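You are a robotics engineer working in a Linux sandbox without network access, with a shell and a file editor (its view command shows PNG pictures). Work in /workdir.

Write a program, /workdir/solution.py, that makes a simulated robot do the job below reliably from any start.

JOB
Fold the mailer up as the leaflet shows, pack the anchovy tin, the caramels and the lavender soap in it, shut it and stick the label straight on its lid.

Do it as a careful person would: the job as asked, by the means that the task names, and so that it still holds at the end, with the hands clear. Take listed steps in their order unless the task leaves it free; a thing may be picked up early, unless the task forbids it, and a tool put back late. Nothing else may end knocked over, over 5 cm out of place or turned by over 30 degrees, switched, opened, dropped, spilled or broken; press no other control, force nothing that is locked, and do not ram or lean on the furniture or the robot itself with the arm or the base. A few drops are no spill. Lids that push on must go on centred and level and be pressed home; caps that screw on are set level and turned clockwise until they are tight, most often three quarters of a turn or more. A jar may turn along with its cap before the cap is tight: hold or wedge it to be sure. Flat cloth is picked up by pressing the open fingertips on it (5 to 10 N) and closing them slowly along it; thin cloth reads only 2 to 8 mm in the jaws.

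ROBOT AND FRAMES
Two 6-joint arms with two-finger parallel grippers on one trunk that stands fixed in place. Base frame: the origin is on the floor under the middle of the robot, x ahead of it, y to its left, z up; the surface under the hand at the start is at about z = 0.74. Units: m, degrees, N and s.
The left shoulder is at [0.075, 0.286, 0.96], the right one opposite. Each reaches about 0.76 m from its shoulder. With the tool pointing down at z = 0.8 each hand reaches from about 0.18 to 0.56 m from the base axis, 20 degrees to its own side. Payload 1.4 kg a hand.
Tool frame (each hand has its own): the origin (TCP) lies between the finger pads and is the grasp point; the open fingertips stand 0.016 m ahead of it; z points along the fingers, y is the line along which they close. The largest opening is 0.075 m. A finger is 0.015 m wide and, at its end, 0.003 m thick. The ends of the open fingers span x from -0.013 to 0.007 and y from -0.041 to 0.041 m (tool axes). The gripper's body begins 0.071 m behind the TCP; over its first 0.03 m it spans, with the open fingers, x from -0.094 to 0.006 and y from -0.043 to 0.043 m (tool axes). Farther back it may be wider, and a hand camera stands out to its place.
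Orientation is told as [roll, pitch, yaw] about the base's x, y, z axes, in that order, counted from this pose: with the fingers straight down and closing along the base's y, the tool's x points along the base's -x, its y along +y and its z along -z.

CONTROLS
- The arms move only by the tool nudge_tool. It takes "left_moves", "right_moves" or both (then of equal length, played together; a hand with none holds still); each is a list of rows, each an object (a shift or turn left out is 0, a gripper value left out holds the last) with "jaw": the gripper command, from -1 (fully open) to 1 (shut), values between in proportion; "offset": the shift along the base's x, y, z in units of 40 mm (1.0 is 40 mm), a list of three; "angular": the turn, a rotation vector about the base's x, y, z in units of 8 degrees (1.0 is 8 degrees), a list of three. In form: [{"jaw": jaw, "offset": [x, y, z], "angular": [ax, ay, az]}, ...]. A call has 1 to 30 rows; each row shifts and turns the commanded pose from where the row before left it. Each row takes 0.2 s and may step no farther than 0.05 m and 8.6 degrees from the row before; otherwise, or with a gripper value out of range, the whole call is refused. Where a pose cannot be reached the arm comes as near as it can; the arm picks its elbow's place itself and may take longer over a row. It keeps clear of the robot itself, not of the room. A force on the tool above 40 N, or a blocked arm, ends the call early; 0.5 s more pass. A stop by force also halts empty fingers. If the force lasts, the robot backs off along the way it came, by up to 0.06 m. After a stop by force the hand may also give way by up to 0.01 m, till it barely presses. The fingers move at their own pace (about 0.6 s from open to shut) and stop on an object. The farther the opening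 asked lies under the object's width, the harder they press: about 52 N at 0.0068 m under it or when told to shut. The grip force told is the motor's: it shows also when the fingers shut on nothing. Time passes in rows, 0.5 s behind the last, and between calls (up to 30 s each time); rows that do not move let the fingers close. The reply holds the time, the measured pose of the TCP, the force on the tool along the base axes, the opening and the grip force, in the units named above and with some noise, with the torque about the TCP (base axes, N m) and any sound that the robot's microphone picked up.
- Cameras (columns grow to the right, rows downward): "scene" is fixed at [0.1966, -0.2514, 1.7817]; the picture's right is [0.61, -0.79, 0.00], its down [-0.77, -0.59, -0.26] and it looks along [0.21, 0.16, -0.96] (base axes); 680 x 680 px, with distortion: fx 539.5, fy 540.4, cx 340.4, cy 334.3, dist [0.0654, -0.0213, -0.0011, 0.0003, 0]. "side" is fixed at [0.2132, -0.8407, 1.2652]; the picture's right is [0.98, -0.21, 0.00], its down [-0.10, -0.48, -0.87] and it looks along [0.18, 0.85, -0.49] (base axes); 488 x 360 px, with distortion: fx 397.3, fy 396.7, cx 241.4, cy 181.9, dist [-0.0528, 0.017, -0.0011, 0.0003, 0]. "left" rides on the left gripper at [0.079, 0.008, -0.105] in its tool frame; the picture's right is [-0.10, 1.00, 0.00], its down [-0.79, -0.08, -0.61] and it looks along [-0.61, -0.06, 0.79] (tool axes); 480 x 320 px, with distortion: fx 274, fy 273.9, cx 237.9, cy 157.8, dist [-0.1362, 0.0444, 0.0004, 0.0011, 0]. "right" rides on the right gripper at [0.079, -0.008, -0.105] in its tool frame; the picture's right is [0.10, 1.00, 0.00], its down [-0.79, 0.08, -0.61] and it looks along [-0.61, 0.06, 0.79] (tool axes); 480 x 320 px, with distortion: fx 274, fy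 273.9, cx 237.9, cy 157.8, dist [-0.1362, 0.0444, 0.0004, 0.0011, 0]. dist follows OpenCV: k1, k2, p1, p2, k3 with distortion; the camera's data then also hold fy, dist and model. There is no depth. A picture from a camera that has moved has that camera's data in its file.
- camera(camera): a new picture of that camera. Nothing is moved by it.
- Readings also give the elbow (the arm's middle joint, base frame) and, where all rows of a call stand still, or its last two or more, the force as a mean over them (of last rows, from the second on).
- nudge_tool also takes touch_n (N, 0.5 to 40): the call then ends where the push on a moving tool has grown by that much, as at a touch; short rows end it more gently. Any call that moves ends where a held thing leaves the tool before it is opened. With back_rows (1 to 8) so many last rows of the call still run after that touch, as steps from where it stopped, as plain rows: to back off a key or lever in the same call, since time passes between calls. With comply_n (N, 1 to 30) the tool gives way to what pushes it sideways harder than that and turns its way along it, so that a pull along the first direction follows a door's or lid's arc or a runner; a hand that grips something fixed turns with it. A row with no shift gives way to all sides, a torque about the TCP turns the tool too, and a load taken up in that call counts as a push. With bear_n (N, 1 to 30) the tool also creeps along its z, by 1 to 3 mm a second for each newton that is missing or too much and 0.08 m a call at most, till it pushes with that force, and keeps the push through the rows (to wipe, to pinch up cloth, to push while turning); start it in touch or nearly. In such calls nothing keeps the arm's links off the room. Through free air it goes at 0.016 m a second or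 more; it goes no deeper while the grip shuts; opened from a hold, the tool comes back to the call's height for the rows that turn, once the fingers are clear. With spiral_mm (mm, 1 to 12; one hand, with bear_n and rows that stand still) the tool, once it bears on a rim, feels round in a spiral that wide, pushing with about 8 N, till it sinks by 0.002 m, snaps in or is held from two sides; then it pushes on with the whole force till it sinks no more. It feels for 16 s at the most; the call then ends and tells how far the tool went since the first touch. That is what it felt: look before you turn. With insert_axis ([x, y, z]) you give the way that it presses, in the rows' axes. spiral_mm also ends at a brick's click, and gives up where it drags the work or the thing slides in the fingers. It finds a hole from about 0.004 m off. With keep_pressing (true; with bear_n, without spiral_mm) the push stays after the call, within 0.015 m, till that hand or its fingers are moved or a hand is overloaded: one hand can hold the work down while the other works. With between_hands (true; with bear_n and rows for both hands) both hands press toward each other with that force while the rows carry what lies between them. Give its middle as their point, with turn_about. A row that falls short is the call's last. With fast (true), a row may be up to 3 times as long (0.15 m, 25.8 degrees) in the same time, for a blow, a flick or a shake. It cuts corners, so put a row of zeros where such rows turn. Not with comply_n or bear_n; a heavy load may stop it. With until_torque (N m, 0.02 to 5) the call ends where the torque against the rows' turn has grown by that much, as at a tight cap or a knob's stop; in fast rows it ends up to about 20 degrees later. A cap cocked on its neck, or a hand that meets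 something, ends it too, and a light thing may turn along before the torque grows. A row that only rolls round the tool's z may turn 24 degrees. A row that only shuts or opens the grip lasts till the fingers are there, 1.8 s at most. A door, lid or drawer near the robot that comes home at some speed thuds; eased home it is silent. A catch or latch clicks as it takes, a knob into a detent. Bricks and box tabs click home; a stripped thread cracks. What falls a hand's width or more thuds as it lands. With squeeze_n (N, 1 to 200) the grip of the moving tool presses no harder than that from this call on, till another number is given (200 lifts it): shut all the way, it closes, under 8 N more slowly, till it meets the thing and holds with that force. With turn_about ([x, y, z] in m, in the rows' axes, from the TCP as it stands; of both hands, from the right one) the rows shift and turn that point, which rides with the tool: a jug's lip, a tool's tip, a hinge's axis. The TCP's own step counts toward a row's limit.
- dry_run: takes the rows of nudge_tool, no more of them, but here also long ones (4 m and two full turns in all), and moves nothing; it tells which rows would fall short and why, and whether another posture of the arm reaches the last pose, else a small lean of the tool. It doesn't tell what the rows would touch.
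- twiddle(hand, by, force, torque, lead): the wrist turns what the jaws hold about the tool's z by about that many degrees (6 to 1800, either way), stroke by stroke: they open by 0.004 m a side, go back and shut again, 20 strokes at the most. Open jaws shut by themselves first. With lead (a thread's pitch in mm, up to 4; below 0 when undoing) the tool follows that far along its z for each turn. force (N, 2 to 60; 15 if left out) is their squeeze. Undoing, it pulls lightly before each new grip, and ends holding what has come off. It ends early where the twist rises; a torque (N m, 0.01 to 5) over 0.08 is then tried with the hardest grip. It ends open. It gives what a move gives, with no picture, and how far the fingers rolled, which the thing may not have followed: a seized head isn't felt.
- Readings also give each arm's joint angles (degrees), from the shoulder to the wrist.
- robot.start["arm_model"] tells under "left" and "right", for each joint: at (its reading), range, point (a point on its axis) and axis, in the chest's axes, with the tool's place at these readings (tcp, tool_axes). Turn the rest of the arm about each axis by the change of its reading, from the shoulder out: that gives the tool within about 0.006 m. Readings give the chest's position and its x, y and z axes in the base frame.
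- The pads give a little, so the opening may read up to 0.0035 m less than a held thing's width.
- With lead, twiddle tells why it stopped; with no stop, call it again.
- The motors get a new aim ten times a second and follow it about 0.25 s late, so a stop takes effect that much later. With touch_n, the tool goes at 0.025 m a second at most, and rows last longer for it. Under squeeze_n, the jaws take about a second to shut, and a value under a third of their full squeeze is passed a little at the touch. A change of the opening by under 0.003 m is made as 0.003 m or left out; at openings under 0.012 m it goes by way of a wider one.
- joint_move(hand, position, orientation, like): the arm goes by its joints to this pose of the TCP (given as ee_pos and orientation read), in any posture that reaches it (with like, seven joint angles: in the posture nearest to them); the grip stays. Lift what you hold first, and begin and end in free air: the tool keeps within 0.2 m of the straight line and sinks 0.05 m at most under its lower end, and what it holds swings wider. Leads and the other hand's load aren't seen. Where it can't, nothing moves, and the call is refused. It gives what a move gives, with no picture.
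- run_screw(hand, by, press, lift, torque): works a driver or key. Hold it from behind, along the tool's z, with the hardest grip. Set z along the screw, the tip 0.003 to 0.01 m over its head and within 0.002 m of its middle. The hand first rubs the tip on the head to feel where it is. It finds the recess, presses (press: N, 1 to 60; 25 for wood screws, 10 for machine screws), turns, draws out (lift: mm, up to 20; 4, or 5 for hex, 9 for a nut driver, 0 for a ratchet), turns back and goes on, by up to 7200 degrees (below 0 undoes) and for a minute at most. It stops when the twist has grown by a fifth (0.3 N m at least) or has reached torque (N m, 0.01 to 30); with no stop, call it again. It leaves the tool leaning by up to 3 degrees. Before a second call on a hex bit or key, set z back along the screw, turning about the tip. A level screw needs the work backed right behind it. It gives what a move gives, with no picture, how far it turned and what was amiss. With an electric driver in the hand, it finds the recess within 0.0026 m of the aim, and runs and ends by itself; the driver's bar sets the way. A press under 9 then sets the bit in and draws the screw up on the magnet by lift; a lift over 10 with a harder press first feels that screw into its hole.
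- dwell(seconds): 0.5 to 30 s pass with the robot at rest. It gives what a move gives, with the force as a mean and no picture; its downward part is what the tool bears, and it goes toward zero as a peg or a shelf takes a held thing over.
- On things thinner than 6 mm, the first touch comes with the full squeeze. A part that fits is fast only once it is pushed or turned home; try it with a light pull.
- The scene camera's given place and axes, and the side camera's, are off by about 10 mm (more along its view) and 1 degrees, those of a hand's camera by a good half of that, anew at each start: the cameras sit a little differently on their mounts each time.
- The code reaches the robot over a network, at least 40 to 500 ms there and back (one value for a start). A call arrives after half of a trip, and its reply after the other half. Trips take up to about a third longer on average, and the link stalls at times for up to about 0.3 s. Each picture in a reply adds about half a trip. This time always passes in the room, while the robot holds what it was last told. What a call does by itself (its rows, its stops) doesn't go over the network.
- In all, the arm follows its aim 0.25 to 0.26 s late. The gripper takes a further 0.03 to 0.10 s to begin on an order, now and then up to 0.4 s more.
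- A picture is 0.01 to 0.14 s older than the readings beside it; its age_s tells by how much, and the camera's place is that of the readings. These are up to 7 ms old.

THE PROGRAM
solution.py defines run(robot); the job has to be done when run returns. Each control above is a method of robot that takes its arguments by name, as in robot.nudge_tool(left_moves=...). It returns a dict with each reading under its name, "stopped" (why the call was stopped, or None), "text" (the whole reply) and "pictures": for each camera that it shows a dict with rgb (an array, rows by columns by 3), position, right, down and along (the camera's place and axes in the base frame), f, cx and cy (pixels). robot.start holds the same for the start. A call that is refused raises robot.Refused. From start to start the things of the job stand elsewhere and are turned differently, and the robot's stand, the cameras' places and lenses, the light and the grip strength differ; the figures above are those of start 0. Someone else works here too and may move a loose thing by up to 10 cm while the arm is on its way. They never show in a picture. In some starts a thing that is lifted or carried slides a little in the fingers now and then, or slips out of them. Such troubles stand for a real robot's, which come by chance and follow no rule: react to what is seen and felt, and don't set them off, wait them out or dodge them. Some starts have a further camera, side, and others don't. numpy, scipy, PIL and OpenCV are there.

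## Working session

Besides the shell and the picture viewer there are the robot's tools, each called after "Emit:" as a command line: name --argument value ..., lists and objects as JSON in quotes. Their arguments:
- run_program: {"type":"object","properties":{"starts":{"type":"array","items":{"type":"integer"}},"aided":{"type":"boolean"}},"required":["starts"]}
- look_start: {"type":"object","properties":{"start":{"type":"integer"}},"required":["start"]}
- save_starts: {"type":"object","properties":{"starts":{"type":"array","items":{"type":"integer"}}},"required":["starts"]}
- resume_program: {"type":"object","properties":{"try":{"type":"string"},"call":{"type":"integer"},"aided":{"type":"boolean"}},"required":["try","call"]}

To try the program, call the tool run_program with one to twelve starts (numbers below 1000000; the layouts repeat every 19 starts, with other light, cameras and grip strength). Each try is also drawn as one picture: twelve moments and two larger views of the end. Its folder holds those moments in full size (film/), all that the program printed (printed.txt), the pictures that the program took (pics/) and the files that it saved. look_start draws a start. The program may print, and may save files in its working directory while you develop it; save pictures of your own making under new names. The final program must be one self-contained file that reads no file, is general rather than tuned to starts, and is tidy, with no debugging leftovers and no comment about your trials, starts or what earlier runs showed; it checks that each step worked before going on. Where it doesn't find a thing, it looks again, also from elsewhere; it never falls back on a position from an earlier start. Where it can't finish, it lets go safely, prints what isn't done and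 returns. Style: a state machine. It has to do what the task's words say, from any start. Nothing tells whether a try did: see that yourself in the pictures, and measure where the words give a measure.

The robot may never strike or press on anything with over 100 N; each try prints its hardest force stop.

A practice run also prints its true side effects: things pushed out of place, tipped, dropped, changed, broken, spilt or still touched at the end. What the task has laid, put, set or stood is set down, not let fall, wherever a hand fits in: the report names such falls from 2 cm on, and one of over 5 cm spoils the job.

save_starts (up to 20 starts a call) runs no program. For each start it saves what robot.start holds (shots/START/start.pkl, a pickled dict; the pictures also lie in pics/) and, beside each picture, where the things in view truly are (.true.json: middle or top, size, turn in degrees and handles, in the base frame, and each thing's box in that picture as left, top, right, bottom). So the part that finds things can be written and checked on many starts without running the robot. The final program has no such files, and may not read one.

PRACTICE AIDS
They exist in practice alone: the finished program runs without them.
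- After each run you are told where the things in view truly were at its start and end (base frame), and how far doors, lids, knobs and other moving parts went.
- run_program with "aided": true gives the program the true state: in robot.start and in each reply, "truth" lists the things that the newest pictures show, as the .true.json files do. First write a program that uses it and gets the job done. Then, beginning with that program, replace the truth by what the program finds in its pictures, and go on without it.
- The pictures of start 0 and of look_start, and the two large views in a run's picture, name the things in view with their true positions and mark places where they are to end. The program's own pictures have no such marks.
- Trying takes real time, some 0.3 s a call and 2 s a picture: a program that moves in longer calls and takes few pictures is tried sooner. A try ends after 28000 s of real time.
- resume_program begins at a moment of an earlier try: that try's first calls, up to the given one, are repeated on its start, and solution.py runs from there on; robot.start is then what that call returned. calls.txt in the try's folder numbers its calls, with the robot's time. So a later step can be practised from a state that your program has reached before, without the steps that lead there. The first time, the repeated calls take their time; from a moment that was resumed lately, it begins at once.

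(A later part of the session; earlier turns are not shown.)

```bash
cd /workdir; cat src/a_motion.py
```

```text
import re
from collections import Counter, namedtuple
from contextlib import suppress
from types import SimpleNamespace

import numpy as np
import cv2
from scipy.spatial.transform import Rotation

HANDS = ("left", "right")
SIDE = {"left": 1.0, "right": -1.0}
OTHER = {"left": "right", "right": "left"}
TABLE = 0.74
OPEN, SHUT = -1.0, 1.0


class Trouble(Exception):
    """A step that could not be done."""


class Overload(Trouble):
    """The robot has stopped a move that pushed too hard."""


# ---------------------------------------------------------------- geometry

def length(v):
    return np.linalg.norm(v, axis=-1)


def unit(v):
    v = np.asarray(v, float)
    return v / length(v)[..., None]


def turn(v):
    """Rotation matrix of a rotation vector."""
    return cv2.Rodrigues(np.asarray(v, float))[0]


def rx(degrees):
    return turn([np.radians(degrees), 0, 0])


def ry(degrees):
    return turn([0, np.radians(degrees), 0])


def rz(degrees):
    return turn([0, 0, np.radians(degrees)])


def frame(p=(0, 0, 0), R=np.eye(3)):
    T = np.eye(4)
    T[:3, :3] = R
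    T[:3, 3] = p
    return T


def inverse(T):
    return frame(-T[:3, :3].T @ T[:3, 3], T[:3, :3].T)


def place(T, points):
    """Points as moved by a pose, or by each of a stack of poses."""
    shift = T[..., :3, 3] if T.ndim == 2 or np.ndim(points) == 1 else T[..., None, :3, 3]
    return np.asarray(points, float) @ np.swapaxes(T[..., :3, :3], -1, -2) + shift


def gap(A, B):
    """Shift and rotation vector that lead from pose B to pose A."""
    R = A[:3, :3] @ B[:3, :3].T
    axis = np.array([R[2, 1] - R[1, 2], R[0, 2] - R[2, 0], R[1, 0] - R[0, 1]]) / 2
    sine = np.sqrt(axis @ axis)
    angle = np.arctan2(sine, (np.trace(R) - 1) / 2)
    if angle > 3.0:
        return np.r_[A[:3, 3] - B[:3, 3], Rotation.from_matrix(R).as_rotvec()]
    return np.r_[A[:3, 3] - B[:3, 3], axis * (angle / sine if sine > 1e-9 else 1.0)]


def moved(T, step):
    return frame(T[:3, 3] + step[:3], turn(step[3:]) @ T[:3, :3])


def shifted(T, shift):
    return frame(T[:3, 3] + shift, T[:3, :3])


def wrap(degrees, period=360.0):
    return (degrees + period / 2) % period - period / 2


def heading(T):
    return np.degrees(np.arctan2(T[1, 0], T[0, 0]))


def on_table(x, y, yaw):
    return frame([x, y, TABLE], rz(yaw))


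DOWN = np.diag([-1.0, 1.0, -1.0])
TIP = np.array([0.001, 0.0, 0.016])


def aim(yaw=0.0, ahead=0.0, leftward=0.0):
    """Tool axes: fingers down, turned by yaw, then swung so that they point ahead and to the left."""
    return turn(np.radians([leftward, -ahead, 0])) @ rz(yaw) @ DOWN


def tip_at(point, R, tip=TIP):
    """The tool pose that puts a point of the tool, by default its tip, on a point."""
    return frame(np.asarray(point, float) - R @ tip, R)


def attitude(R):
    """The angles of aim that give these tool axes."""
    axis = np.cross([0, 0, -1.0], R[:, 2])
    sine = np.linalg.norm(axis)
    swing = axis * (np.arctan2(sine, -R[2, 2]) / sine if sine > 1e-9 else 1.0)
    return np.array([heading(turn(-swing) @ R @ DOWN), -np.degrees(swing[1]), np.degrees(swing[0])])


def line(A, B, step=0.03, swing=5.0):
    """Poses from A to B with the tip on a straight line; the wrist never turns round the back."""
    a, b = place(A, TIP), place(B, TIP)
    first, change = attitude(A[:3, :3]), attitude(B[:3, :3]) - attitude(A[:3, :3])
    n = int(max(1, np.ceil(np.linalg.norm(b - a) / step), np.ceil(np.linalg.norm(change * [0.7, 1, 1]) / swing)))
    return [tip_at(a + (b - a) * k / n, aim(*(first + change * k / n))) for k in range(1, n + 1)]


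# ---------------------------------------------------------------- arms

JOINTS = [0, 1, 3, 4, 5, 6]
WRIST = np.array([-0.044, 0.0, -0.1663, 1.0])  # where the last two axes meet, in the tool's frame
FRICTION = np.radians([0.35, 1.35, 1.15, 0.85, 0.8, 0.85])
SAG = np.radians([0.0, 0.0, 0.3, -0.1, 0.0, 0.0])
STIFFNESS = np.array([80.0, 80, 80, 10, 10, 10])
WRIST_SAG = np.radians([0, 0, 0, 1.0, 1.5, 0])
# Errors of an arm: joint zeros, gear ratios, give under weight, backlash, foot, camera mount.
ERROR_SIZES = np.r_[[0.03] * 6, [0.012] * 6, [0, 0.002, 0.003, 0.01, 0.01, 0], [0.002] * 6,
                    [0.003] * 3, [0.006] * 3, [0.005] * 3, [0.01] * 3] + 1e-9


class Arm:
    """Kinematics of one arm, its calibration, and the state of its command."""

    contact = TIP
    adrift = False
    leash = 0.049  # an arm that trails its command by much more than this, and its give under the push, counts as blocked

    def __init__(self, name, start):
        model, chest = start["arm_model"][name], np.array(start["chest position"])
        self.name = name
        self.zero = np.radians(model["at"])[JOINTS]
        self.limits = np.radians(model["range"])[JOINTS]
        self.points = np.array(model["point"])[JOINTS] + chest
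        self.axes = np.array([unit(model["axis"][j]) for j in JOINTS])
        self.lines = np.stack([np.c_[self.points, np.ones(6)], np.c_[self.axes, np.zeros(6)]], -1)
        self.twists = np.zeros((6, 4, 4))
        self.twists[:, :3, :3] = np.cross(self.axes[:, None], -np.eye(3))
        self.twists[:, :3, 3] = np.cross(self.points, self.axes)
        self.tool = frame(model["tcp"] + chest, Rotation.from_matrix(np.transpose(model["tool_axes"])).as_matrix())
        self.middle = np.radians([30, 35, 85, 55, 90, 0])
        self.errors = np.zeros(len(ERROR_SIZES))
        self.lead = np.c_[-SAG, FRICTION]
        self.doubt = np.tile(np.eye(2) * np.radians(0.4) ** 2, (6, 1, 1))
        self.read(start)
        self.restart()

    def chain(self, q):
        """The tool's pose, and a point and the direction of each joint's axis; q may be a stack."""
        angles = (q - self.zero)[..., None, None]
        turns = np.eye(4) + np.sin(angles) * self.twists + (1 - np.cos(angles)) * (self.twists @ self.twists)
        for j in range(1, 6):
            turns[..., j, :, :] = turns[..., j - 1, :, :] @ turns[..., j, :, :]
        lines = turns @ self.lines
        return turns[..., 5, :, :] @ self.tool, lines[..., :3, 0], lines[..., :3, 1]

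    def posture(self, T):
        """The joints, elbow up, for a stack of poses; beyond its reach the elbow comes out below zero."""
        T = inverse(self.foot(self.errors)) @ T
        s, z = SIDE[self.name], T[..., :3, 2]
        wrist = T[..., :3, :] @ WRIST - [0.06, s * 0.3, 0.96]
        swing = np.arctan2(wrist[..., 1], wrist[..., 0])
        ahead = np.stack([np.cos(swing), np.sin(swing), 0 * swing], -1)
        across = np.stack([-np.sin(swing), np.cos(swing), 0 * swing], -1)
        pitch = np.arctan2(-z[..., 2], (z * ahead).sum(-1))
        out = (wrist * ahead).sum(-1) - 0.02 - 0.074 * np.cos(pitch)
        up = wrist[..., 2] + 0.074 * np.sin(pitch)
        upper, fore, kink = 0.264, np.hypot(0.245, 0.06), np.arctan2(0.06, 0.245)
        cosine = (out ** 2 + up ** 2 - upper ** 2 - fore ** 2) / (2 * upper * fore)
        bend = np.arccos(np.clip(cosine, -1, 1))
        shoulder = np.arctan2(out, up) - np.arctan2(fore * np.sin(bend), upper + fore * np.cos(bend))
        elbow = bend + kink - 3 * np.maximum(cosine - 1, 0)
        top = ahead * np.sin(pitch)[..., None] + np.cos(pitch)[..., None] * [0, 0, 1.0]
        roll = np.arctan2((T[..., :3, 1] * top).sum(-1), -(T[..., :3, 0] * top).sum(-1))
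        sway = np.arcsin(np.clip((z * across).sum(-1), -1, 1))
        return np.stack([-s * swing, shoulder, elbow, pitch - shoulder - elbow + np.pi / 2, np.pi / 2 + s * sway, -s * roll], -1)

    def jacobian(self, q):
        T, points, axes = self.chain(q)
        r = T[:3, 3] - points
        return T, np.vstack([(axes[:, [1, 2, 0]] * r[:, [2, 0, 1]] - axes[:, [2, 0, 1]] * r[:, [1, 2, 0]]).T, axes.T])

    def weight(self, q):
        """Rough torque of the arm's weight about each joint."""
        T, points, axes = self.chain(q)
        centres = np.vstack([points[0], (points[1:5] + points[2:6]) / 2, place(T, [-0.035, 0, -0.11])])
        masses = 9.81 * np.array([0, 1.4, 1.0, 0.45, 0.4, 0.7])
        moments = np.cumsum((centres * masses[:, None])[::-1], 0)[::-1] - points * np.cumsum(masses[::-1])[::-1, None]
        return axes[:, 1] * moments[:, 0] - axes[:, 0] * moments[:, 1]

    def joint_errors(self, errors, q, weight, play):
        return errors[:6] + errors[6:12] * (q - self.middle) + errors[12:18] * weight + errors[18:24] * play

    @staticmethod
    def foot(errors):
        return frame(errors[24:27], turn(errors[27:30]))

    def true_pose(self, errors, q, weight, play):
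        return self.foot(errors) @ self.chain(q + self.joint_errors(errors, q, weight, play))[0]

    def recalibrate(self, errors):
        """Take new errors; the arm stays where it is."""
        self.errors = errors
        self.goal = self.true_pose(errors, self.goal_q, self.weight(self.goal_q), 0)

    def solve(self, T):
        """Joint readings at which the tool truly has the pose T."""
        q, T = self.posture(T), inverse(self.foot(self.errors)) @ T
        if self.room(q) > -10:
            now, J = self.jacobian(q)
            q = q + np.linalg.solve(J.T @ J + 1e-6 * np.eye(6), J.T @ gap(T, now))
        return q - self.joint_errors(self.errors, q - self.errors[:6], self.weight(q), 0)

    def room(self, q):
        """Degrees left to the nearest joint limit, or to the stretched elbow."""
        return np.degrees(np.minimum(np.minimum(q - self.limits[:, 0], self.limits[:, 1] - q).min(-1), q[..., 2] - np.radians(20)))

    def slack(self, q):
        """Room (m) to the end of the reach and to the joints' limits, where a degree counts as 3 mm."""
        return np.minimum((self.room(q - self.errors[:6]) - 2.5) * 0.003, 0.516 * (1 - np.cos((q[..., 2] - 0.24) / 2)) - 0.008)

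    def read(self, reply):
        R = Rotation.from_euler("xyz", reply[self.name + "_orientation"], degrees=True).as_matrix() @ DOWN
        self.read_pose = frame(reply[self.name + "_ee_pos"], R)
        q = np.radians(reply[self.name + "_joint angles"])[JOINTS]
        T, J = self.jacobian(q)
        trust = np.array([10, 10, 10, 1, 1, 1.0])
        J = J * trust[:, None]
        self.q = q + np.linalg.solve(J.T @ J + np.eye(6), J.T @ (gap(self.read_pose, T) * trust))
        self.opening = reply[self.name + "_opening"]
        self.force = np.array(reply[self.name + "_ft_force"])

    @property
    def pose(self):
        return self.true_pose(self.errors, self.q, self.weight(self.q), self.play)

    @property
    def tip(self):
        return place(self.pose, TIP)

    def restart(self):
        """Take the command to stand where the arm is."""
        self.command, self.goal_q = self.read_pose.copy(), self.q.copy()
        self.play, self.push, self.before = np.zeros(6), np.zeros(3), self.q.copy()
        self.goal = self.pose

    def wanted(self):
        return self.goal_q - self.errors[18:24] * self.play

    def order(self):
        """The command that leads the joints by their friction, their sag and the push that is asked."""
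        q = self.wanted()
        lead = self.lead[:, 0] + self.play * self.lead[:, 1] - WRIST_SAG * self.weight(q)
        give = self.levers(q).T @ self.push / STIFFNESS
        shares = np.linspace(0, 1, 41)
        trails = length((lead + np.outer(shares, give)) @ self.jacobian(q)[1][:3].T)
        give *= shares[trails < self.leash + 0.0037 * length(self.push)].max(initial=0.0)
        return self.chain(np.clip(q + lead + give, self.limits[:, 0] + 0.04, self.limits[:, 1] - 0.04))[0]

    def levers(self, q):
        T, points, axes = self.chain(q)
        return np.cross(axes, place(T, self.contact) - points).T

    def felt(self):
        """The force with which the tip pushes, from how far the joints are held back."""
        levers = self.levers(self.q)
        torque = (self.wanted() - self.q) * STIFFNESS + levers.T @ self.push
        trust = 1 / (FRICTION * STIFFNESS)
        return np.linalg.lstsq(levers.T * trust[:, None], torque * trust, rcond=None)[0]

    def plan(self, path, push=None):
        """The commands for a path of true poses; push is one force to ramp to, or one for each pose."""
        push = np.zeros(3) if push is None else np.asarray(push, float)
        pushes = push if push.ndim == 2 else np.linspace(self.push, push, len(path) + 1)[1:]
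        joints, commands = [self.solve(T) for T in path], []
        if self.room(np.array(joints)).min() < min(1.5, self.room(self.goal_q) - 0.5):
            raise Trouble(f"the {self.name} hand can't reach {np.round(path[-1][:3, 3], 3)}")
        for T, q, self.push in zip(path, joints, pushes):
            self.play = np.clip(self.play + (q - self.goal_q) / np.radians(0.15), -1, 1)
            self.goal, self.goal_q = T, q
            commands.append(self.order())
        return commands

    def learn(self):
        """After a move in free air: refine by how much each joint has to be led."""
        miss, went = self.wanted() - self.q, self.q - self.before
        drift = np.radians(0.04 + 0.15 * min(1.0, np.abs(went).max() / 0.3)) ** 2
        for j in range(6):
            self.doubt[j] += np.eye(2) * drift
            sliding = went[j] * self.play[j] > np.radians(0.15)
            if abs(self.play[j]) > 0.9 and (sliding or miss[j] * self.play[j] > 0) and abs(miss[j]) < 0.05:
                row = np.array([1.0, self.play[j]])
                gain = self.doubt[j] @ row / (row @ self.doubt[j] @ row + np.radians(0.13) ** 2)
                self.lead[j] = np.clip(self.lead[j] + gain * miss[j], [-0.017, 0.0], [0.017, 0.044])
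                self.doubt[j] -= np.outer(gain, row @ self.doubt[j])

    def correct(self):
        """The command that takes up what the joints still lack."""
        miss = self.wanted() - self.q
        self.play = np.where(np.abs(miss) > np.radians([0.1, 0.15, 0.15, 0.25, 0.25, 0.4]), np.sign(miss), self.play)
        return self.order()

    def miss(self):
        return gap(self.goal, self.pose)


class Hands:
    """Moves both arms along paths of true tool poses."""

    carrying = False

    def __init__(self, robot):
        self.robot = robot
        self.arms = {h: Arm(h, robot.start) for h in HANDS}
        self.reply = robot.start
        self.heard = ""

    def __getitem__(self, hand):
        return self.arms[hand]

    def call(self, tool, **arguments):
        reply = getattr(self.robot, tool)(**arguments)
        self.heard += "".join(row for row in reply["text"].splitlines() if row.startswith("heard"))
        if "left_ee_pos" in reply:
            self.reply = reply
            for arm in self.arms.values():
                arm.read(reply)
        return reply

    def send(self, commands, jaws=None, free=False, **options):
        """Play lists of commands, one for each hand that moves; free says that they end in free air."""
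        count = max(len(c) for c in commands.values())
        commands = {h: [self[h].command] + c + c[-1:] * (count - len(c)) for h, c in commands.items()}
        jaws = {h: np.pad(np.atleast_1d(j), (0, count), "edge") for h, j in (jaws or {}).items() if j is not None}
        rows = []
        for k in range(count):
            steps = {h: gap(c[k + 1], c[k]) for h, c in commands.items()}
            parts = int(max(max(length(s[:3]) / 0.048, length(s[3:]) / 0.145) for s in steps.values())) + 1
            rows += [{h: (s / parts, {"jaw": float(jaws[h][k])} if h in jaws else {}) for h, s in steps.items()}] * parts
        for h in commands:
            self[h].before = self[h].q.copy()
        while rows:
            played = self.play(rows[:30], **options)
            if played is None:
                if max(length(gap(c[-1], self[h].command) * [1, 1, 1, 0.2, 0.2, 0.2]) for h, c in commands.items()) > 0.04:
                    raise Trouble("an arm fell short of its path")
                break
            rows = rows[played:]
        for h in commands:
            if free and not self[h].adrift:
                self[h].learn()

    def play(self, rows, **options):
        """Play rows, each a step and a jaw for the hands that move. Gives how many are done, or None if one fell short.

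        Card that springs from between the fingers stops the arms; they then take up their commands again.
        """
        reply = self.call("nudge_tool", **{h + "_moves": [{"offset": (row[h][0][:3] / 0.04).tolist(), **row[h][1],
                                                           "angular": (np.degrees(row[h][0][3:]) / 8).tolist()} for row in rows]
                                           for h in rows[0]}, **options)
        stop = reply["stopped"]
        short = re.search(r"(\w+) hand out of reach.*?row (\d+).*?short by ([\d.]+) m", reply["text"])
        last = re.search(r"row (\d+)", stop or "")
        played = int(last[1] if last else short[2] if short else len(rows))
        for h in rows[0]:
            for k, row in enumerate(rows[:played], 1):
                lost = float(short[3]) if short and short[1] == h and k == played else 0.0
                self[h].command = moved(self[h].command, row[h][0] * max(0.0, 1 - lost / (length(row[h][0][:3]) + 1e-9)))
        for h, arm in self.arms.items():
            arm.adrift |= bool(stop or short and h in rows[0])
        if stop and (self.carrying or "left the tool" not in stop):
            for h, arm in self.arms.items():
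                if f"({h} hand): the arm was blocked" in stop and length(arm.push) > 5:
                    arm.leash = max(arm.leash - 0.005, 0.03)
                arm.restart()
            raise (Overload if "passed its limit" in stop else Trouble)(stop)
        if stop:
            commands = {h: [arm.command] for h, arm in self.arms.items()}
            for arm in self.arms.values():
                arm.command = arm.read_pose.copy()
            self.send(commands)
        return None if short and not stop else played

    def ease(self, hand):
        """Take the lead out of the command: the hand stays where it is, and pushes no more."""
        arm, command = self[hand], self[hand].command
        arm.restart()
        arm.command = command
        self.send({hand: line(command, arm.order(), 0.015) + [arm.order()] * 2})

    def anchor(self, hand):
        """In free air: make sure that the command stands where it is thought to."""
        arm = self[hand]
        angles = Rotation.from_matrix(arm.command[:3, :3] @ DOWN).as_euler("xyz", degrees=True)
        try:
            self.call("joint_move", hand=hand, position=arm.command[:3, 3].tolist(), orientation=angles.tolist(),
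                      like=self.reply[hand + "_joint angles"])
            arm.adrift = False
        except self.robot.Refused:
            arm.adrift = True

    def follow(self, paths, jaws=None, rest=0, pushes=None, **options):
        commands = {h: self[h].plan(path, (pushes or {}).get(h)) for h, path in paths.items()}
        self.send({h: c + c[-1:] * rest for h, c in commands.items()}, jaws, **options)

    def go(self, hand, *poses, step=0.03, jaw=None, rest=0, push=None, **options):
        """Straight lines through the poses, slowly over the last stretch."""
        path = [self[hand].goal]
        for T in poses:
            path += line(path[-1], T, step)
        path[-1:] = line(path[-2], path[-1], 0.0101)
        self.follow({hand: path[1:]}, {hand: jaw}, rest, {hand: push}, **options)

    def press(self, hand, push, rows=3):
        """Stay, and push with this force."""
        self.follow({hand: [self[hand].goal] * rows}, pushes={hand: push})

    def settle(self, hand, within=0.0012, tries=3):
        """In free air: correct the command till the tip is where it should be."""
        arm = self[hand]
        for _ in range(tries):
            miss = arm.miss()
            if np.linalg.norm(miss[:3]) < within and np.linalg.norm(miss[3:]) < 0.015:
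                break
            self.send({hand: [arm.correct()] * 2}, free=True)

    def limber(self):
        """Rock all joints a little, to learn their friction."""
        middle = {h: np.clip(arm.goal_q, arm.limits[:, 0] + 0.12, arm.limits[:, 1] - 0.12) for h, arm in self.arms.items()}
        for sign in (1, -1, 1, -1):
            paths = {}
            for h, arm in self.arms.items():
                end = middle[h] + sign * np.radians([2, 2, -2, 2, 2, 2])
                paths[h] = [arm.true_pose(arm.errors, q, arm.weight(q), 0) for q in np.linspace(arm.goal_q, end, 5)[1:]]
            self.follow(paths, rest=1, free=True)

    def grip(self, hand, jaw, **options):
        self.send({hand: [self[hand].command] * 2}, {hand: jaw}, **options)

    def picture(self, camera):
        return self.call("camera", camera=camera)["pictures"][camera]
```

Emit:
run_program --starts '[1,3,4,6,7,12,13,14,15,16,17,18]' --aided true

```text
start 1: the program ran to its end; ended at 3376 s after 2009 calls; force stops 1, the hardest at 40 N; side effects: none; picture: runs/098_start1/film.png
truly, at the start (base frame, m): mailer middle [0.272, 0.178, 0.741], turned -104.0 degrees; anchovy tin middle [0.459, 0.404, 0.749], turned -3.0 degrees; mailer inside top [0.275, 0.177, 0.743], turned -104.0 degrees; caramels middle [0.498, 0.548, 0.749], turned -111.0 degrees; lavender soap middle [0.343, -0.112, 0.749], turned -152.0 degrees; label middle [0.464, -0.121, 0.815], turned -120.0 degrees; mailer right wall top middle [0.232, 0.018, 0.741], turned to 0.0 degrees (shut 90.0, open 0.0); mailer right outer wall middle [0.24, 0.052, 0.741], turned to -0.0 degrees (shut 90.0, open 0.0); mailer right inner wall middle [0.223, -0.015, 0.741], turned to 0.0 degrees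 (shut 90.0, open 0.0); mailer right back ear middle [0.329, 0.039, 0.741], turned to 0.0 degrees (shut 90.0, open 0.0); mailer right front ear middle [0.156, 0.082, 0.741], turned to -0.0 degrees (shut 90.0, open 0.0); mailer right lid wing middle [0.42, 0.028, 0.741], turned to 0.0 degrees (shut 90.0, open 0.0); mailer back wall middle [0.36, 0.156, 0.741], turned to -0.0 degrees (shut 90.0, open 0.0); mailer left wall top middle [0.311, 0.338, 0.741], turned to 0.0 degrees (shut 90.0, open 0.0); mailer left inner wall middle [0.32, 0.371, 0.741], turned to 0.0 degrees (shut 90.0, open 0.0); mailer left outer wall middle [0.303, 0.304, 0.741], turned to -0.0 degrees (shut 90.0, open 0.0)
truly, at the end (base frame, m): label middle [0.435, 0.009, 0.805], turned 179.0 degrees; mailer right wall top middle [0.386, -0.04, 0.804], turned to 92.8 degrees (shut 90.0, open 0.0); mailer left wall top middle [0.391, 0.15, 0.804], turned to 93.2 degrees (shut 90.0, open 0.0); mailer right outer wall middle [0.386, -0.043, 0.773], turned to 89.6 degrees (shut 90.0, open 0.0); mailer right inner wall middle [0.386, -0.036, 0.773], turned to 86.5 degrees (shut 90.0, open 0.0); mailer right lid wing middle [0.387, -0.031, 0.779], turned to 92.8 degrees (shut 90.0, open 0.0); mailer left outer wall middle [0.391, 0.154, 0.773], turned to 89.6 degrees (shut 90.0, open 0.0); mailer left inner wall middle [0.391, 0.147, 0.773], turned to 86.1 degrees (shut 90.0, open 0.0); mailer left lid wing middle [0.391, 0.142, 0.779], turned to 91.3 degrees (shut 90.0, open 0.0); label feeder middle [0.496, -0.139, 0.777], turned -120.0 degrees; mailer lid middle [0.389, 0.055, 0.802], turned to 91.1 degrees (shut 90.0, open 0.0); mailer front wall middle [0.329, 0.057, 0.773], turned to 89.2 degrees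 (shut 90.0, open 0.0); mailer tuck flap middle [0.332, 0.057, 0.772], turned to 88.5 degrees (shut 90.0, open 0.0); mailer back wall middle [0.447, 0.054, 0.773], turned to 91.2 degrees (shut 90.0, open 0.0); leaflet middle [0.742, 0.198, 0.873], turned -80.0 degrees
truly, parts that move: mailer right wall top turns from 90 (shut) to 0 (open) degrees: 0 at the start, -0.1 to 98.1 on the way, 92.8 at the end; mailer right outer wall turns from 90 (shut) to 0 (open) degrees: -0 at the start, -0 to 90.4 on the way, 89.6 at the end; mailer right inner wall turns from 90 (shut) to 0 (open) degrees: 0 at the start, 0 to 110 on the way, 86.5 at the end; mailer right back ear turns from 90 (shut) to 0 (open) degrees: 0 at the start, -22 to 140 on the way, 89.5 at the end; mailer right front ear turns from 90 (shut) to 0 (open) degrees: -0 at the start, -21.6 to 141.9 on the way, 89.5 at the end; mailer right lid wing turns from 90 (shut) to 0 (open) degrees: 0 at the start, 0 to 156.1 on the way, 92.8 at the end; mailer back wall turns from 90 (shut) to 0 (open) degrees: -0 at the start, -0 to 100.4 on the way, 91.2 at the end; mailer left wall top turns from 90 (shut) to 0 (open) degrees: 0 at the start, -0.2 to 98.2 on the way, 93.2 at the end

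start 3: the program ran to its end; ended at 2234 s after 1278 calls; force stops 0; side effects: none; picture: runs/098_start3/film.png
truly, at the start (base frame, m): mailer middle [0.393, -0.038, 0.741], turned 59.0 degrees; anchovy tin middle [0.454, 0.213, 0.749], turned 57.0 degrees; mailer inside top [0.389, -0.035, 0.743], turned 59.0 degrees; caramels middle [0.236, 0.249, 0.749], turned 161.0 degrees; lavender soap middle [0.434, -0.362, 0.749], turned -96.0 degrees; label middle [0.518, -0.377, 0.815], turned -102.0 degrees; mailer lid middle [0.239, 0.055, 0.741], turned to -0.0 degrees (shut 90.0, open 0.0); mailer right lid wing middle [0.295, 0.15, 0.741], turned to 0.0 degrees (shut 90.0, open 0.0); mailer left outer wall middle [0.326, -0.149, 0.741], turned to -0.0 degrees (shut 90.0, open 0.0); mailer left wall top middle [0.308, -0.179, 0.741], turned to 0.0 degrees (shut 90.0, open 0.0); mailer left inner wall middle [0.29, -0.208, 0.741], turned to 0.0 degrees (shut 90.0, open 0.0); mailer left back ear middle [0.254, -0.096, 0.741], turned to 0.0 degrees (shut 90.0, open 0.0); mailer tuck flap middle [0.166, 0.099, 0.741], turned to -0.0 degrees (shut 90.0, open 0.0); mailer back wall middle [0.315, 0.009, 0.741], turned to -0.0 degrees (shut 90.0, open 0.0); mailer right back ear middle [0.379, 0.112, 0.741], turned to 0.0 degrees (shut 90.0, open 0.0); mailer left front ear middle [0.407, -0.187, 0.741], turned to -0.0 degrees (shut 90.0, open 0.0)
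truly, at the end (base frame, m): mailer middle [0.406, 0.002, 0.741], turned -96.0 degrees; label middle [0.405, -0.022, 0.804], turned -95.0 degrees; mailer right wall top middle [0.396, -0.092, 0.804], turned to 92.6 degrees (shut 90.0, open 0.0); mailer left wall top middle [0.417, 0.097, 0.804], turned to 93.1 degrees (shut 90.0, open 0.0); mailer right outer wall middle [0.395, -0.096, 0.773], turned to 89.6 degrees (shut 90.0, open 0.0); mailer right inner wall middle [0.396, -0.089, 0.773], turned to 86.7 degrees (shut 90.0, open 0.0); mailer right lid wing middle [0.397, -0.084, 0.779], turned to 90.9 degrees (shut 90.0, open 0.0); mailer left outer wall middle [0.417, 0.1, 0.773], turned to 89.6 degrees (shut 90.0, open 0.0); mailer left inner wall middle [0.416, 0.093, 0.773], turned to 86.3 degrees (shut 90.0, open 0.0); mailer left lid wing middle [0.416, 0.086, 0.779], turned to 96.3 degrees (shut 90.0, open 0.0); mailer lid middle [0.407, 0.002, 0.802], turned to 91.3 degrees (shut 90.0, open 0.0); mailer front wall middle [0.347, 0.009, 0.773], turned to 89.3 degrees (shut 90.0, open 0.0); mailer tuck flap middle [0.35, 0.008, 0.772], turned to 88.3 degrees (shut 90.0, open 0.0); label feeder middle [0.554, -0.385, 0.777], turned -102.0 degrees; mailer back wall middle [0.464, -0.004, 0.773], turned to 91.0 degrees (shut 90.0, open 0.0)
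truly, parts that move: mailer lid turns from 90 (shut) to 0 (open) degrees: -0 at the start, -16.6 to 91.3 on the way, 91.3 at the end; mailer right lid wing turns from 90 (shut) to 0 (open) degrees: 0 at the start, -5.1 to 152.9 on the way, 90.9 at the end; mailer left outer wall turns from 90 (shut) to 0 (open) degrees: -0 at the start, -0 to 90.4 on the way, 89.6 at the end; mailer left wall top turns from 90 (shut) to 0 (open) degrees: 0 at the start, -0.1 to 98.2 on the way, 93.1 at the end; mailer left inner wall turns from 90 (shut) to 0 (open) degrees: 0 at the start, 0 to 108.6 on the way, 86.3 at the end; mailer left back ear turns from 90 (shut) to 0 (open) degrees: 0 at the start, -28.6 to 138.2 on the way, 89.5 at the end; mailer tuck flap turns from 90 (shut) to 0 (open) degrees: -0 at the start, -0 to 111.4 on the way, 88.3 at the end; mailer back wall turns from 90 (shut) to 0 (open) degrees: -0 at the start, -0 to 101.1 on the way, 91 at the end

start 4: the program ran to its end; ended at 612 s after 381 calls; force stops 0; side effects: none; picture: runs/098_start4/film.png
truly, at the start (base frame, m): mailer middle [0.262, 0.04, 0.741], turned -99.0 degrees; anchovy tin middle [0.199, 0.458, 0.749], turned -31.0 degrees; mailer inside top [0.266, 0.039, 0.743], turned -99.0 degrees; caramels middle [0.388, 0.367, 0.749], turned 9.0 degrees; lavender soap middle [0.271, -0.293, 0.749], turned 42.0 degrees; label middle [0.389, -0.264, 0.815], turned -83.0 degrees; mailer right outer wall middle [0.241, -0.088, 0.741], turned to -0.0 degrees (shut 90.0, open 0.0); mailer right back ear middle [0.33, -0.094, 0.741], turned to 0.0 degrees (shut 90.0, open 0.0); mailer right wall top middle [0.235, -0.123, 0.741], turned to 0.0 degrees (shut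 90.0, open 0.0); mailer back wall middle [0.352, 0.025, 0.741], turned to -0.0 degrees (shut 90.0, open 0.0); mailer right inner wall middle [0.23, -0.157, 0.741], turned to 0.0 degrees (shut 90.0, open 0.0); mailer right front ear middle [0.154, -0.065, 0.741], turned to -0.0 degrees (shut 90.0, open 0.0); mailer front wall middle [0.173, 0.055, 0.741], turned to 0.0 degrees (shut 90.0, open 0.0); mailer left outer wall middle [0.283, 0.168, 0.741], turned to -0.0 degrees (shut 90.0, open 0.0); mailer left wall top middle [0.289, 0.202, 0.741], turned to 0.0 degrees (shut 90.0, open 0.0); mailer right lid wing middle [0.422, -0.098, 0.741], turned to 0.0 degrees (shut 90.0, open 0.0)
truly, at the end (base frame, m): mailer middle [0.375, 0.19, 0.742], turned -47.0 degrees; anchovy tin middle [0.199, 0.458, 0.749], turned -31.0 degrees; mailer inside top [0.378, 0.192, 0.743], turned -47.0 degrees; caramels middle [0.382, 0.634, 0.749], turned 9.0 degrees; lavender soap middle [0.271, -0.293, 0.749], turned 42.0 degrees; label middle [0.389, -0.264, 0.815], turned -83.0 degrees; mailer left back ear middle [0.357, 0.339, 0.742], turned to 0.1 degrees (shut 90.0, open 0.0); mailer left inner wall middle [0.238, 0.335, 0.742], turned to -0.0 degrees (shut 90.0, open 0.0); mailer left lid wing middle [0.43, 0.393, 0.742], turned to 0.1 degrees (shut 90.0, open 0.0); mailer left wall top middle [0.262, 0.31, 0.742], turned to 0.0 degrees (shut 90.0, open 0.0); mailer right front ear middle [0.393, 0.04, 0.742], turned to 0.0 degrees (shut 90.0, open 0.0); mailer left outer wall middle [0.286, 0.284, 0.742], turned to 0.2 degrees (shut 90.0, open 0.0); mailer front wall middle [0.309, 0.128, 0.742], turned to 0.0 degrees (shut 90.0, open 0.0); label feeder middle [0.426, -0.26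, 0.777], turned -83.0 degrees; mailer right outer wall middle [0.464, 0.095, 0.742], turned to 0.2 degrees (shut 90.0, open 0.0); mailer right wall top middle [0.488, 0.069, 0.742], turned to 0.3 degrees (shut 90.0, open 0.0)
truly, parts that move: mailer right outer wall turns from 90 (shut) to 0 (open) degrees: -0 at the start, -0 to 0.2 on the way, 0.2 at the end; mailer right back ear turns from 90 (shut) to 0 (open) degrees: 0 at the start, -0.1 to 0 on the way, 0 at the end; mailer right wall top turns from 90 (shut) to 0 (open) degrees: 0 at the start, 0 to 0.4 on the way, 0.3 at the end; mailer back wall turns from 90 (shut) to 0 (open) degrees: -0 at the start, -0 to 1.8 on the way, -0 at the end; mailer right inner wall turns from 90 (shut) to 0 (open) degrees: 0 at the start, 0 to 0.1 on the way, 0 at the end; mailer right front ear turns from 90 (shut) to 0 (open) degrees: -0 at the start, -0 to -0 on the way, 0 at the end; mailer front wall turns from 90 (shut) to 0 (open) degrees: 0 at the start, 0 to 0 on the way, 0 at the end; mailer left outer wall turns from 90 (shut) to 0 (open) degrees: -0 at the start, -0 to 0.3 on the way, 0.2 at the end

start 6: the program ran to its end; ended at 2072 s after 1122 calls; force stops 1, the hardest at 61 N; side effects: gp box right inner is still touched; picture: runs/098_start6/film.png
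truly, at the start (base frame, m): mailer middle [0.464, 0.114, 0.741], turned -84.0 degrees; anchovy tin middle [0.453, 0.552, 0.749], turned -162.0 degrees; mailer inside top [0.468, 0.114, 0.743], turned -84.0 degrees; caramels middle [0.615, 0.441, 0.749], turned 95.0 degrees; lavender soap middle [0.48, -0.251, 0.749], turned 53.0 degrees; label middle [0.619, -0.147, 0.815], turned -84.0 degrees; mailer left inner wall middle [0.444, 0.312, 0.741], turned to 0.0 degrees (shut 90.0, open 0.0); mailer left wall top middle [0.447, 0.278, 0.741], turned to 0.0 degrees (shut 90.0, open 0.0); mailer right inner wall middle [0.484, -0.085, 0.741], turned to 0.0 degrees (shut 90.0, open 0.0); mailer left front ear middle [0.363, 0.225, 0.741], turned to -0.0 degrees (shut 90.0, open 0.0)
truly, at the end (base frame, m): anchovy tin middle [0.453, 0.552, 0.749], turned -162.0 degrees; caramels middle [0.615, 0.441, 0.749], turned 95.0 degrees; lavender soap middle [0.554, -0.432, 0.749], turned 52.0 degrees; label middle [0.619, -0.147, 0.815], turned -84.0 degrees; label feeder middle [0.656, -0.144, 0.777], turned -84.0 degrees
truly, parts that move: mailer left inner wall turns from 90 (shut) to 0 (open) degrees: 0 at the start, 0 to 1.5 on the way, 1.5 at the end; mailer left wall top turns from 90 (shut) to 0 (open) degrees: 0 at the start, 0 to 1.8 on the way, 1.8 at the end; mailer right inner wall turns from 90 (shut) to 0 (open) degrees: 0 at the start, 0 to 137.5 on the way, 105.3 at the end; mailer left front ear turns from 90 (shut) to 0 (open) degrees: -0 at the start, -39.9 to 142.5 on the way, 67.8 at the end; mailer right wall top turns from 90 (shut) to 0 (open) degrees: 0 at the start, -2.6 to 78.4 on the way, 13.3 at the end; mailer left outer wall turns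 from 90 (shut) to 0 (open) degrees: -0 at the start, -0 to 10.9 on the way, 4.5 at the end; mailer right front ear turns from 90 (shut) to 0 (open) degrees: -0 at the start, -39.9 to 141.6 on the way, 84.3 at the end; mailer left back ear turns from 90 (shut) to 0 (open) degrees: 0 at the start, -29.8 to 141 on the way, 68.8 at the end

start 7: the program ran to its end; ended at 2673 s after 1543 calls; force stops 0; side effects: none; picture: runs/098_start7/film.png
truly, at the start (base frame, m): mailer middle [0.379, 0.076, 0.741], turned -93.0 degrees; anchovy tin middle [0.377, 0.377, 0.749], turned 27.0 degrees; mailer inside top [0.383, 0.076, 0.743], turned -93.0 degrees; caramels middle [0.592, 0.329, 0.749], turned -65.0 degrees; lavender soap middle [0.614, -0.123, 0.749], turned -94.0 degrees; label middle [0.432, -0.218, 0.815], turned -64.0 degrees; mailer left front ear middle [0.296, 0.201, 0.742], turned to 0.0 degrees (shut 90.0, open 0.0); mailer front wall middle [0.289, 0.08, 0.741], turned to -0.0 degrees (shut 90.0, open 0.0); mailer left outer wall middle [0.385, 0.206, 0.742], turned to 0.0 degrees (shut 90.0, open 0.0); mailer left wall top middle [0.387, 0.241, 0.742], turned to -0.0 degrees (shut 90.0, open 0.0); mailer left inner wall middle [0.388, 0.275, 0.742], turned to -0.0 degrees (shut 90.0, open 0.0); mailer left back ear middle [0.474, 0.193, 0.742], turned to 0.0 degrees (shut 90.0, open 0.0); mailer right front ear middle [0.285, -0.041, 0.741], turned to -0.0 degrees (shut 90.0, open 0.0); mailer back wall middle [0.47, 0.072, 0.741], turned to 0.0 degrees (shut 90.0, open 0.0); label feeder middle [0.465, -0.202, 0.777], turned -64.0 degrees; mailer right outer wall middle [0.374, -0.054, 0.741], turned to 0.0 degrees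 (shut 90.0, open 0.0)
truly, at the end (base frame, m): label middle [0.401, -0.028, 0.804], turned -85.0 degrees; label feeder middle [0.459, -0.216, 0.777], turned -77.0 degrees; mailer left wall top middle [0.392, 0.087, 0.804], turned to 94.5 degrees (shut 90.0, open 0.0); mailer right wall top middle [0.406, -0.103, 0.804], turned to 92.8 degrees (shut 90.0, open 0.0); mailer left outer wall middle [0.392, 0.09, 0.773], turned to 89.6 degrees (shut 90.0, open 0.0); mailer right outer wall middle [0.407, -0.106, 0.773], turned to 89.6 degrees (shut 90.0, open 0.0); mailer right lid wing middle [0.406, -0.095, 0.779], turned to 89.0 degrees (shut 90.0, open 0.0); mailer left inner wall middle [0.392, 0.083, 0.773], turned to 84.8 degrees (shut 90.0, open 0.0); mailer left lid wing middle [0.393, 0.079, 0.779], turned to 90.8 degrees (shut 90.0, open 0.0); mailer right inner wall middle [0.406, -0.099, 0.773], turned to 86.6 degrees (shut 90.0, open 0.0); mailer lid middle [0.399, -0.008, 0.802], turned to 91.1 degrees (shut 90.0, open 0.0); mailer front wall middle [0.34, -0.012, 0.773], turned to 89.2 degrees (shut 90.0, open 0.0); mailer tuck flap middle [0.343, -0.012, 0.772], turned to 88.4 degrees (shut 90.0, open 0.0); mailer back wall middle [0.457, -0.003, 0.773], turned to 91.1 degrees (shut 90.0, open 0.0)
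truly, parts that move: mailer left front ear turns from 90 (shut) to 0 (open) degrees: 0 at the start, -24.7 to 144.3 on the way, 89.5 at the end; mailer front wall turns from 90 (shut) to 0 (open) degrees: -0 at the start, -0 to 145.3 on the way, 89.2 at the end; mailer left outer wall turns from 90 (shut) to 0 (open) degrees: 0 at the start, 0 to 90.4 on the way, 89.6 at the end; mailer left wall top turns from 90 (shut) to 0 (open) degrees: -0 at the start, -0.2 to 98.1 on the way, 94.5 at the end; mailer left inner wall turns from 90 (shut) to 0 (open) degrees: -0 at the start, -0 to 107.8 on the way, 84.8 at the end; mailer left back ear turns from 90 (shut) to 0 (open) degrees: 0 at the start, -25.2 to 150.7 on the way, 90.1 at the end; mailer right front ear turns from 90 (shut) to 0 (open) degrees: -0 at the start, -24.7 to 141.2 on the way, 89.5 at the end; mailer back wall turns from 90 (shut) to 0 (open) degrees: 0 at the start, 0 to 99.4 on the way, 91.1 at the end

start 12: the program ran to its end; ended at 1757 s after 1103 calls; force stops 0; side effects: none; picture: runs/098_start12/film.png
truly, at the start (base frame, m): mailer middle [0.383, 0.053, 0.741], turned -105.0 degrees; anchovy tin middle [0.534, 0.307, 0.749], turned -177.0 degrees; mailer inside top [0.387, 0.052, 0.743], turned -105.0 degrees; caramels middle [0.347, 0.4, 0.749], turned -127.0 degrees; lavender soap middle [0.478, -0.255, 0.749], turned 84.0 degrees; label middle [0.666, -0.265, 0.815], turned -121.0 degrees; mailer left front ear middle [0.328, 0.193, 0.741], turned to -0.0 degrees (shut 90.0, open 0.0); mailer right front ear middle [0.266, -0.041, 0.741], turned to -0.0 degrees (shut 90.0, open 0.0); mailer right wall top middle [0.341, -0.106, 0.741], turned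 to 0.0 degrees (shut 90.0, open 0.0); mailer right inner wall middle [0.332, -0.139, 0.741], turned to 0.0 degrees (shut 90.0, open 0.0); mailer right outer wall middle [0.35, -0.072, 0.741], turned to -0.0 degrees (shut 90.0, open 0.0); mailer front wall middle [0.296, 0.076, 0.741], turned to 0.0 degrees (shut 90.0, open 0.0); mailer left outer wall middle [0.416, 0.179, 0.741], turned to -0.0 degrees (shut 90.0, open 0.0); mailer left wall top middle [0.425, 0.212, 0.741], turned to 0.0 degrees (shut 90.0, open 0.0); mailer left inner wall middle [0.434, 0.246, 0.741], turned to 0.0 degrees (shut 90.0, open 0.0); mailer right back ear middle [0.438, -0.087, 0.741], turned to 0.0 degrees (shut 90.0, open 0.0)
truly, at the end (base frame, m): mailer middle [0.384, 0.0, 0.741], turned -102.0 degrees; label middle [0.381, -0.025, 0.804], turned -103.0 degrees; mailer right wall top middle [0.363, -0.093, 0.804], turned to 92.8 degrees (shut 90.0, open 0.0); mailer left wall top middle [0.404, 0.093, 0.804], turned to 92.9 degrees (shut 90.0, open 0.0); mailer right outer wall middle [0.363, -0.096, 0.773], turned to 89.6 degrees (shut 90.0, open 0.0); mailer right inner wall middle [0.364, -0.089, 0.773], turned to 86.6 degrees (shut 90.0, open 0.0); mailer right lid wing middle [0.366, -0.084, 0.779], turned to 92.6 degrees (shut 90.0, open 0.0); mailer left outer wall middle [0.405, 0.096, 0.773], turned to 89.6 degrees (shut 90.0, open 0.0); mailer left lid wing middle [0.403, 0.085, 0.779], turned to 90.3 degrees (shut 90.0, open 0.0); mailer left inner wall middle [0.403, 0.089, 0.773], turned to 86.4 degrees (shut 90.0, open 0.0); mailer front wall middle [0.326, 0.013, 0.773], turned to 89.3 degrees (shut 90.0, open 0.0); mailer tuck flap middle [0.329, 0.012, 0.772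], turned to 88.3 degrees (shut 90.0, open 0.0); mailer lid middle [0.384, 0.0, 0.802], turned to 91.3 degrees (shut 90.0, open 0.0); mailer back wall middle [0.441, -0.012, 0.773], turned to 91.0 degrees (shut 90.0, open 0.0); label feeder middle [0.698, -0.284, 0.777], turned -121.0 degrees
truly, parts that move: mailer left front ear turns from 90 (shut) to 0 (open) degrees: -0 at the start, -38.6 to 142.6 on the way, 89.5 at the end; mailer right front ear turns from 90 (shut) to 0 (open) degrees: -0 at the start, -38.6 to 141.4 on the way, 89.5 at the end; mailer right wall top turns from 90 (shut) to 0 (open) degrees: 0 at the start, -0.1 to 93.9 on the way, 92.8 at the end; mailer right inner wall turns from 90 (shut) to 0 (open) degrees: 0 at the start, 0 to 112.7 on the way, 86.6 at the end; mailer right outer wall turns from 90 (shut) to 0 (open) degrees: -0 at the start, -0 to 90.4 on the way, 89.6 at the end; mailer front wall turns from 90 (shut) to 0 (open) degrees: 0 at the start, 0 to 149.5 on the way, 89.3 at the end; mailer left outer wall turns from 90 (shut) to 0 (open) degrees: -0 at the start, -0 to 90.4 on the way, 89.6 at the end; mailer left wall top turns from 90 (shut) to 0 (open) degrees: 0 at the start, -0.1 to 98.2 on the way, 92.9 at the end

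start 13: the program ran to its end; ended at 270 s after 116 calls; force stops 0; side effects: none; picture: runs/098_start13/film.png
truly, at the start (base frame, m): mailer middle [0.41, 0.092, 0.741], turned 36.0 degrees; anchovy tin middle [0.361, 0.457, 0.749], turned 150.0 degrees; mailer inside top [0.408, 0.096, 0.743], turned 36.0 degrees; caramels middle [0.493, 0.484, 0.749], turned 135.0 degrees; lavender soap middle [0.268, -0.131, 0.749], turned 137.0 degrees; label middle [0.583, -0.142, 0.815], turned -89.0 degrees; mailer lid middle [0.304, 0.237, 0.741], turned to -0.0 degrees (shut 90.0, open 0.0); mailer back wall middle [0.357, 0.166, 0.741], turned to -0.0 degrees (shut 90.0, open 0.0); mailer tuck flap middle [0.254, 0.306, 0.741], turned to -0.0 degrees (shut 90.0, open 0.0); mailer right lid wing middle [0.393, 0.303, 0.741], turned to 0.0 degrees (shut 90.0, open 0.0); mailer left lid wing middle [0.215, 0.173, 0.741], turned to 0.0 degrees (shut 90.0, open 0.0); mailer right back ear middle [0.456, 0.236, 0.741], turned to 0.0 degrees (shut 90.0, open 0.0); mailer left back ear middle [0.26, 0.093, 0.741], turned to 0.0 degrees (shut 90.0, open 0.0); mailer right outer wall middle [0.515, 0.169, 0.741], turned to -0.0 degrees (shut 90.0, open 0.0); mailer left outer wall middle [0.305, 0.016, 0.741], turned to -0.0 degrees (shut 90.0, open 0.0); mailer right wall top middle [0.543, 0.19, 0.741], turned to 0.0 degrees (shut 90.0, open 0.0)
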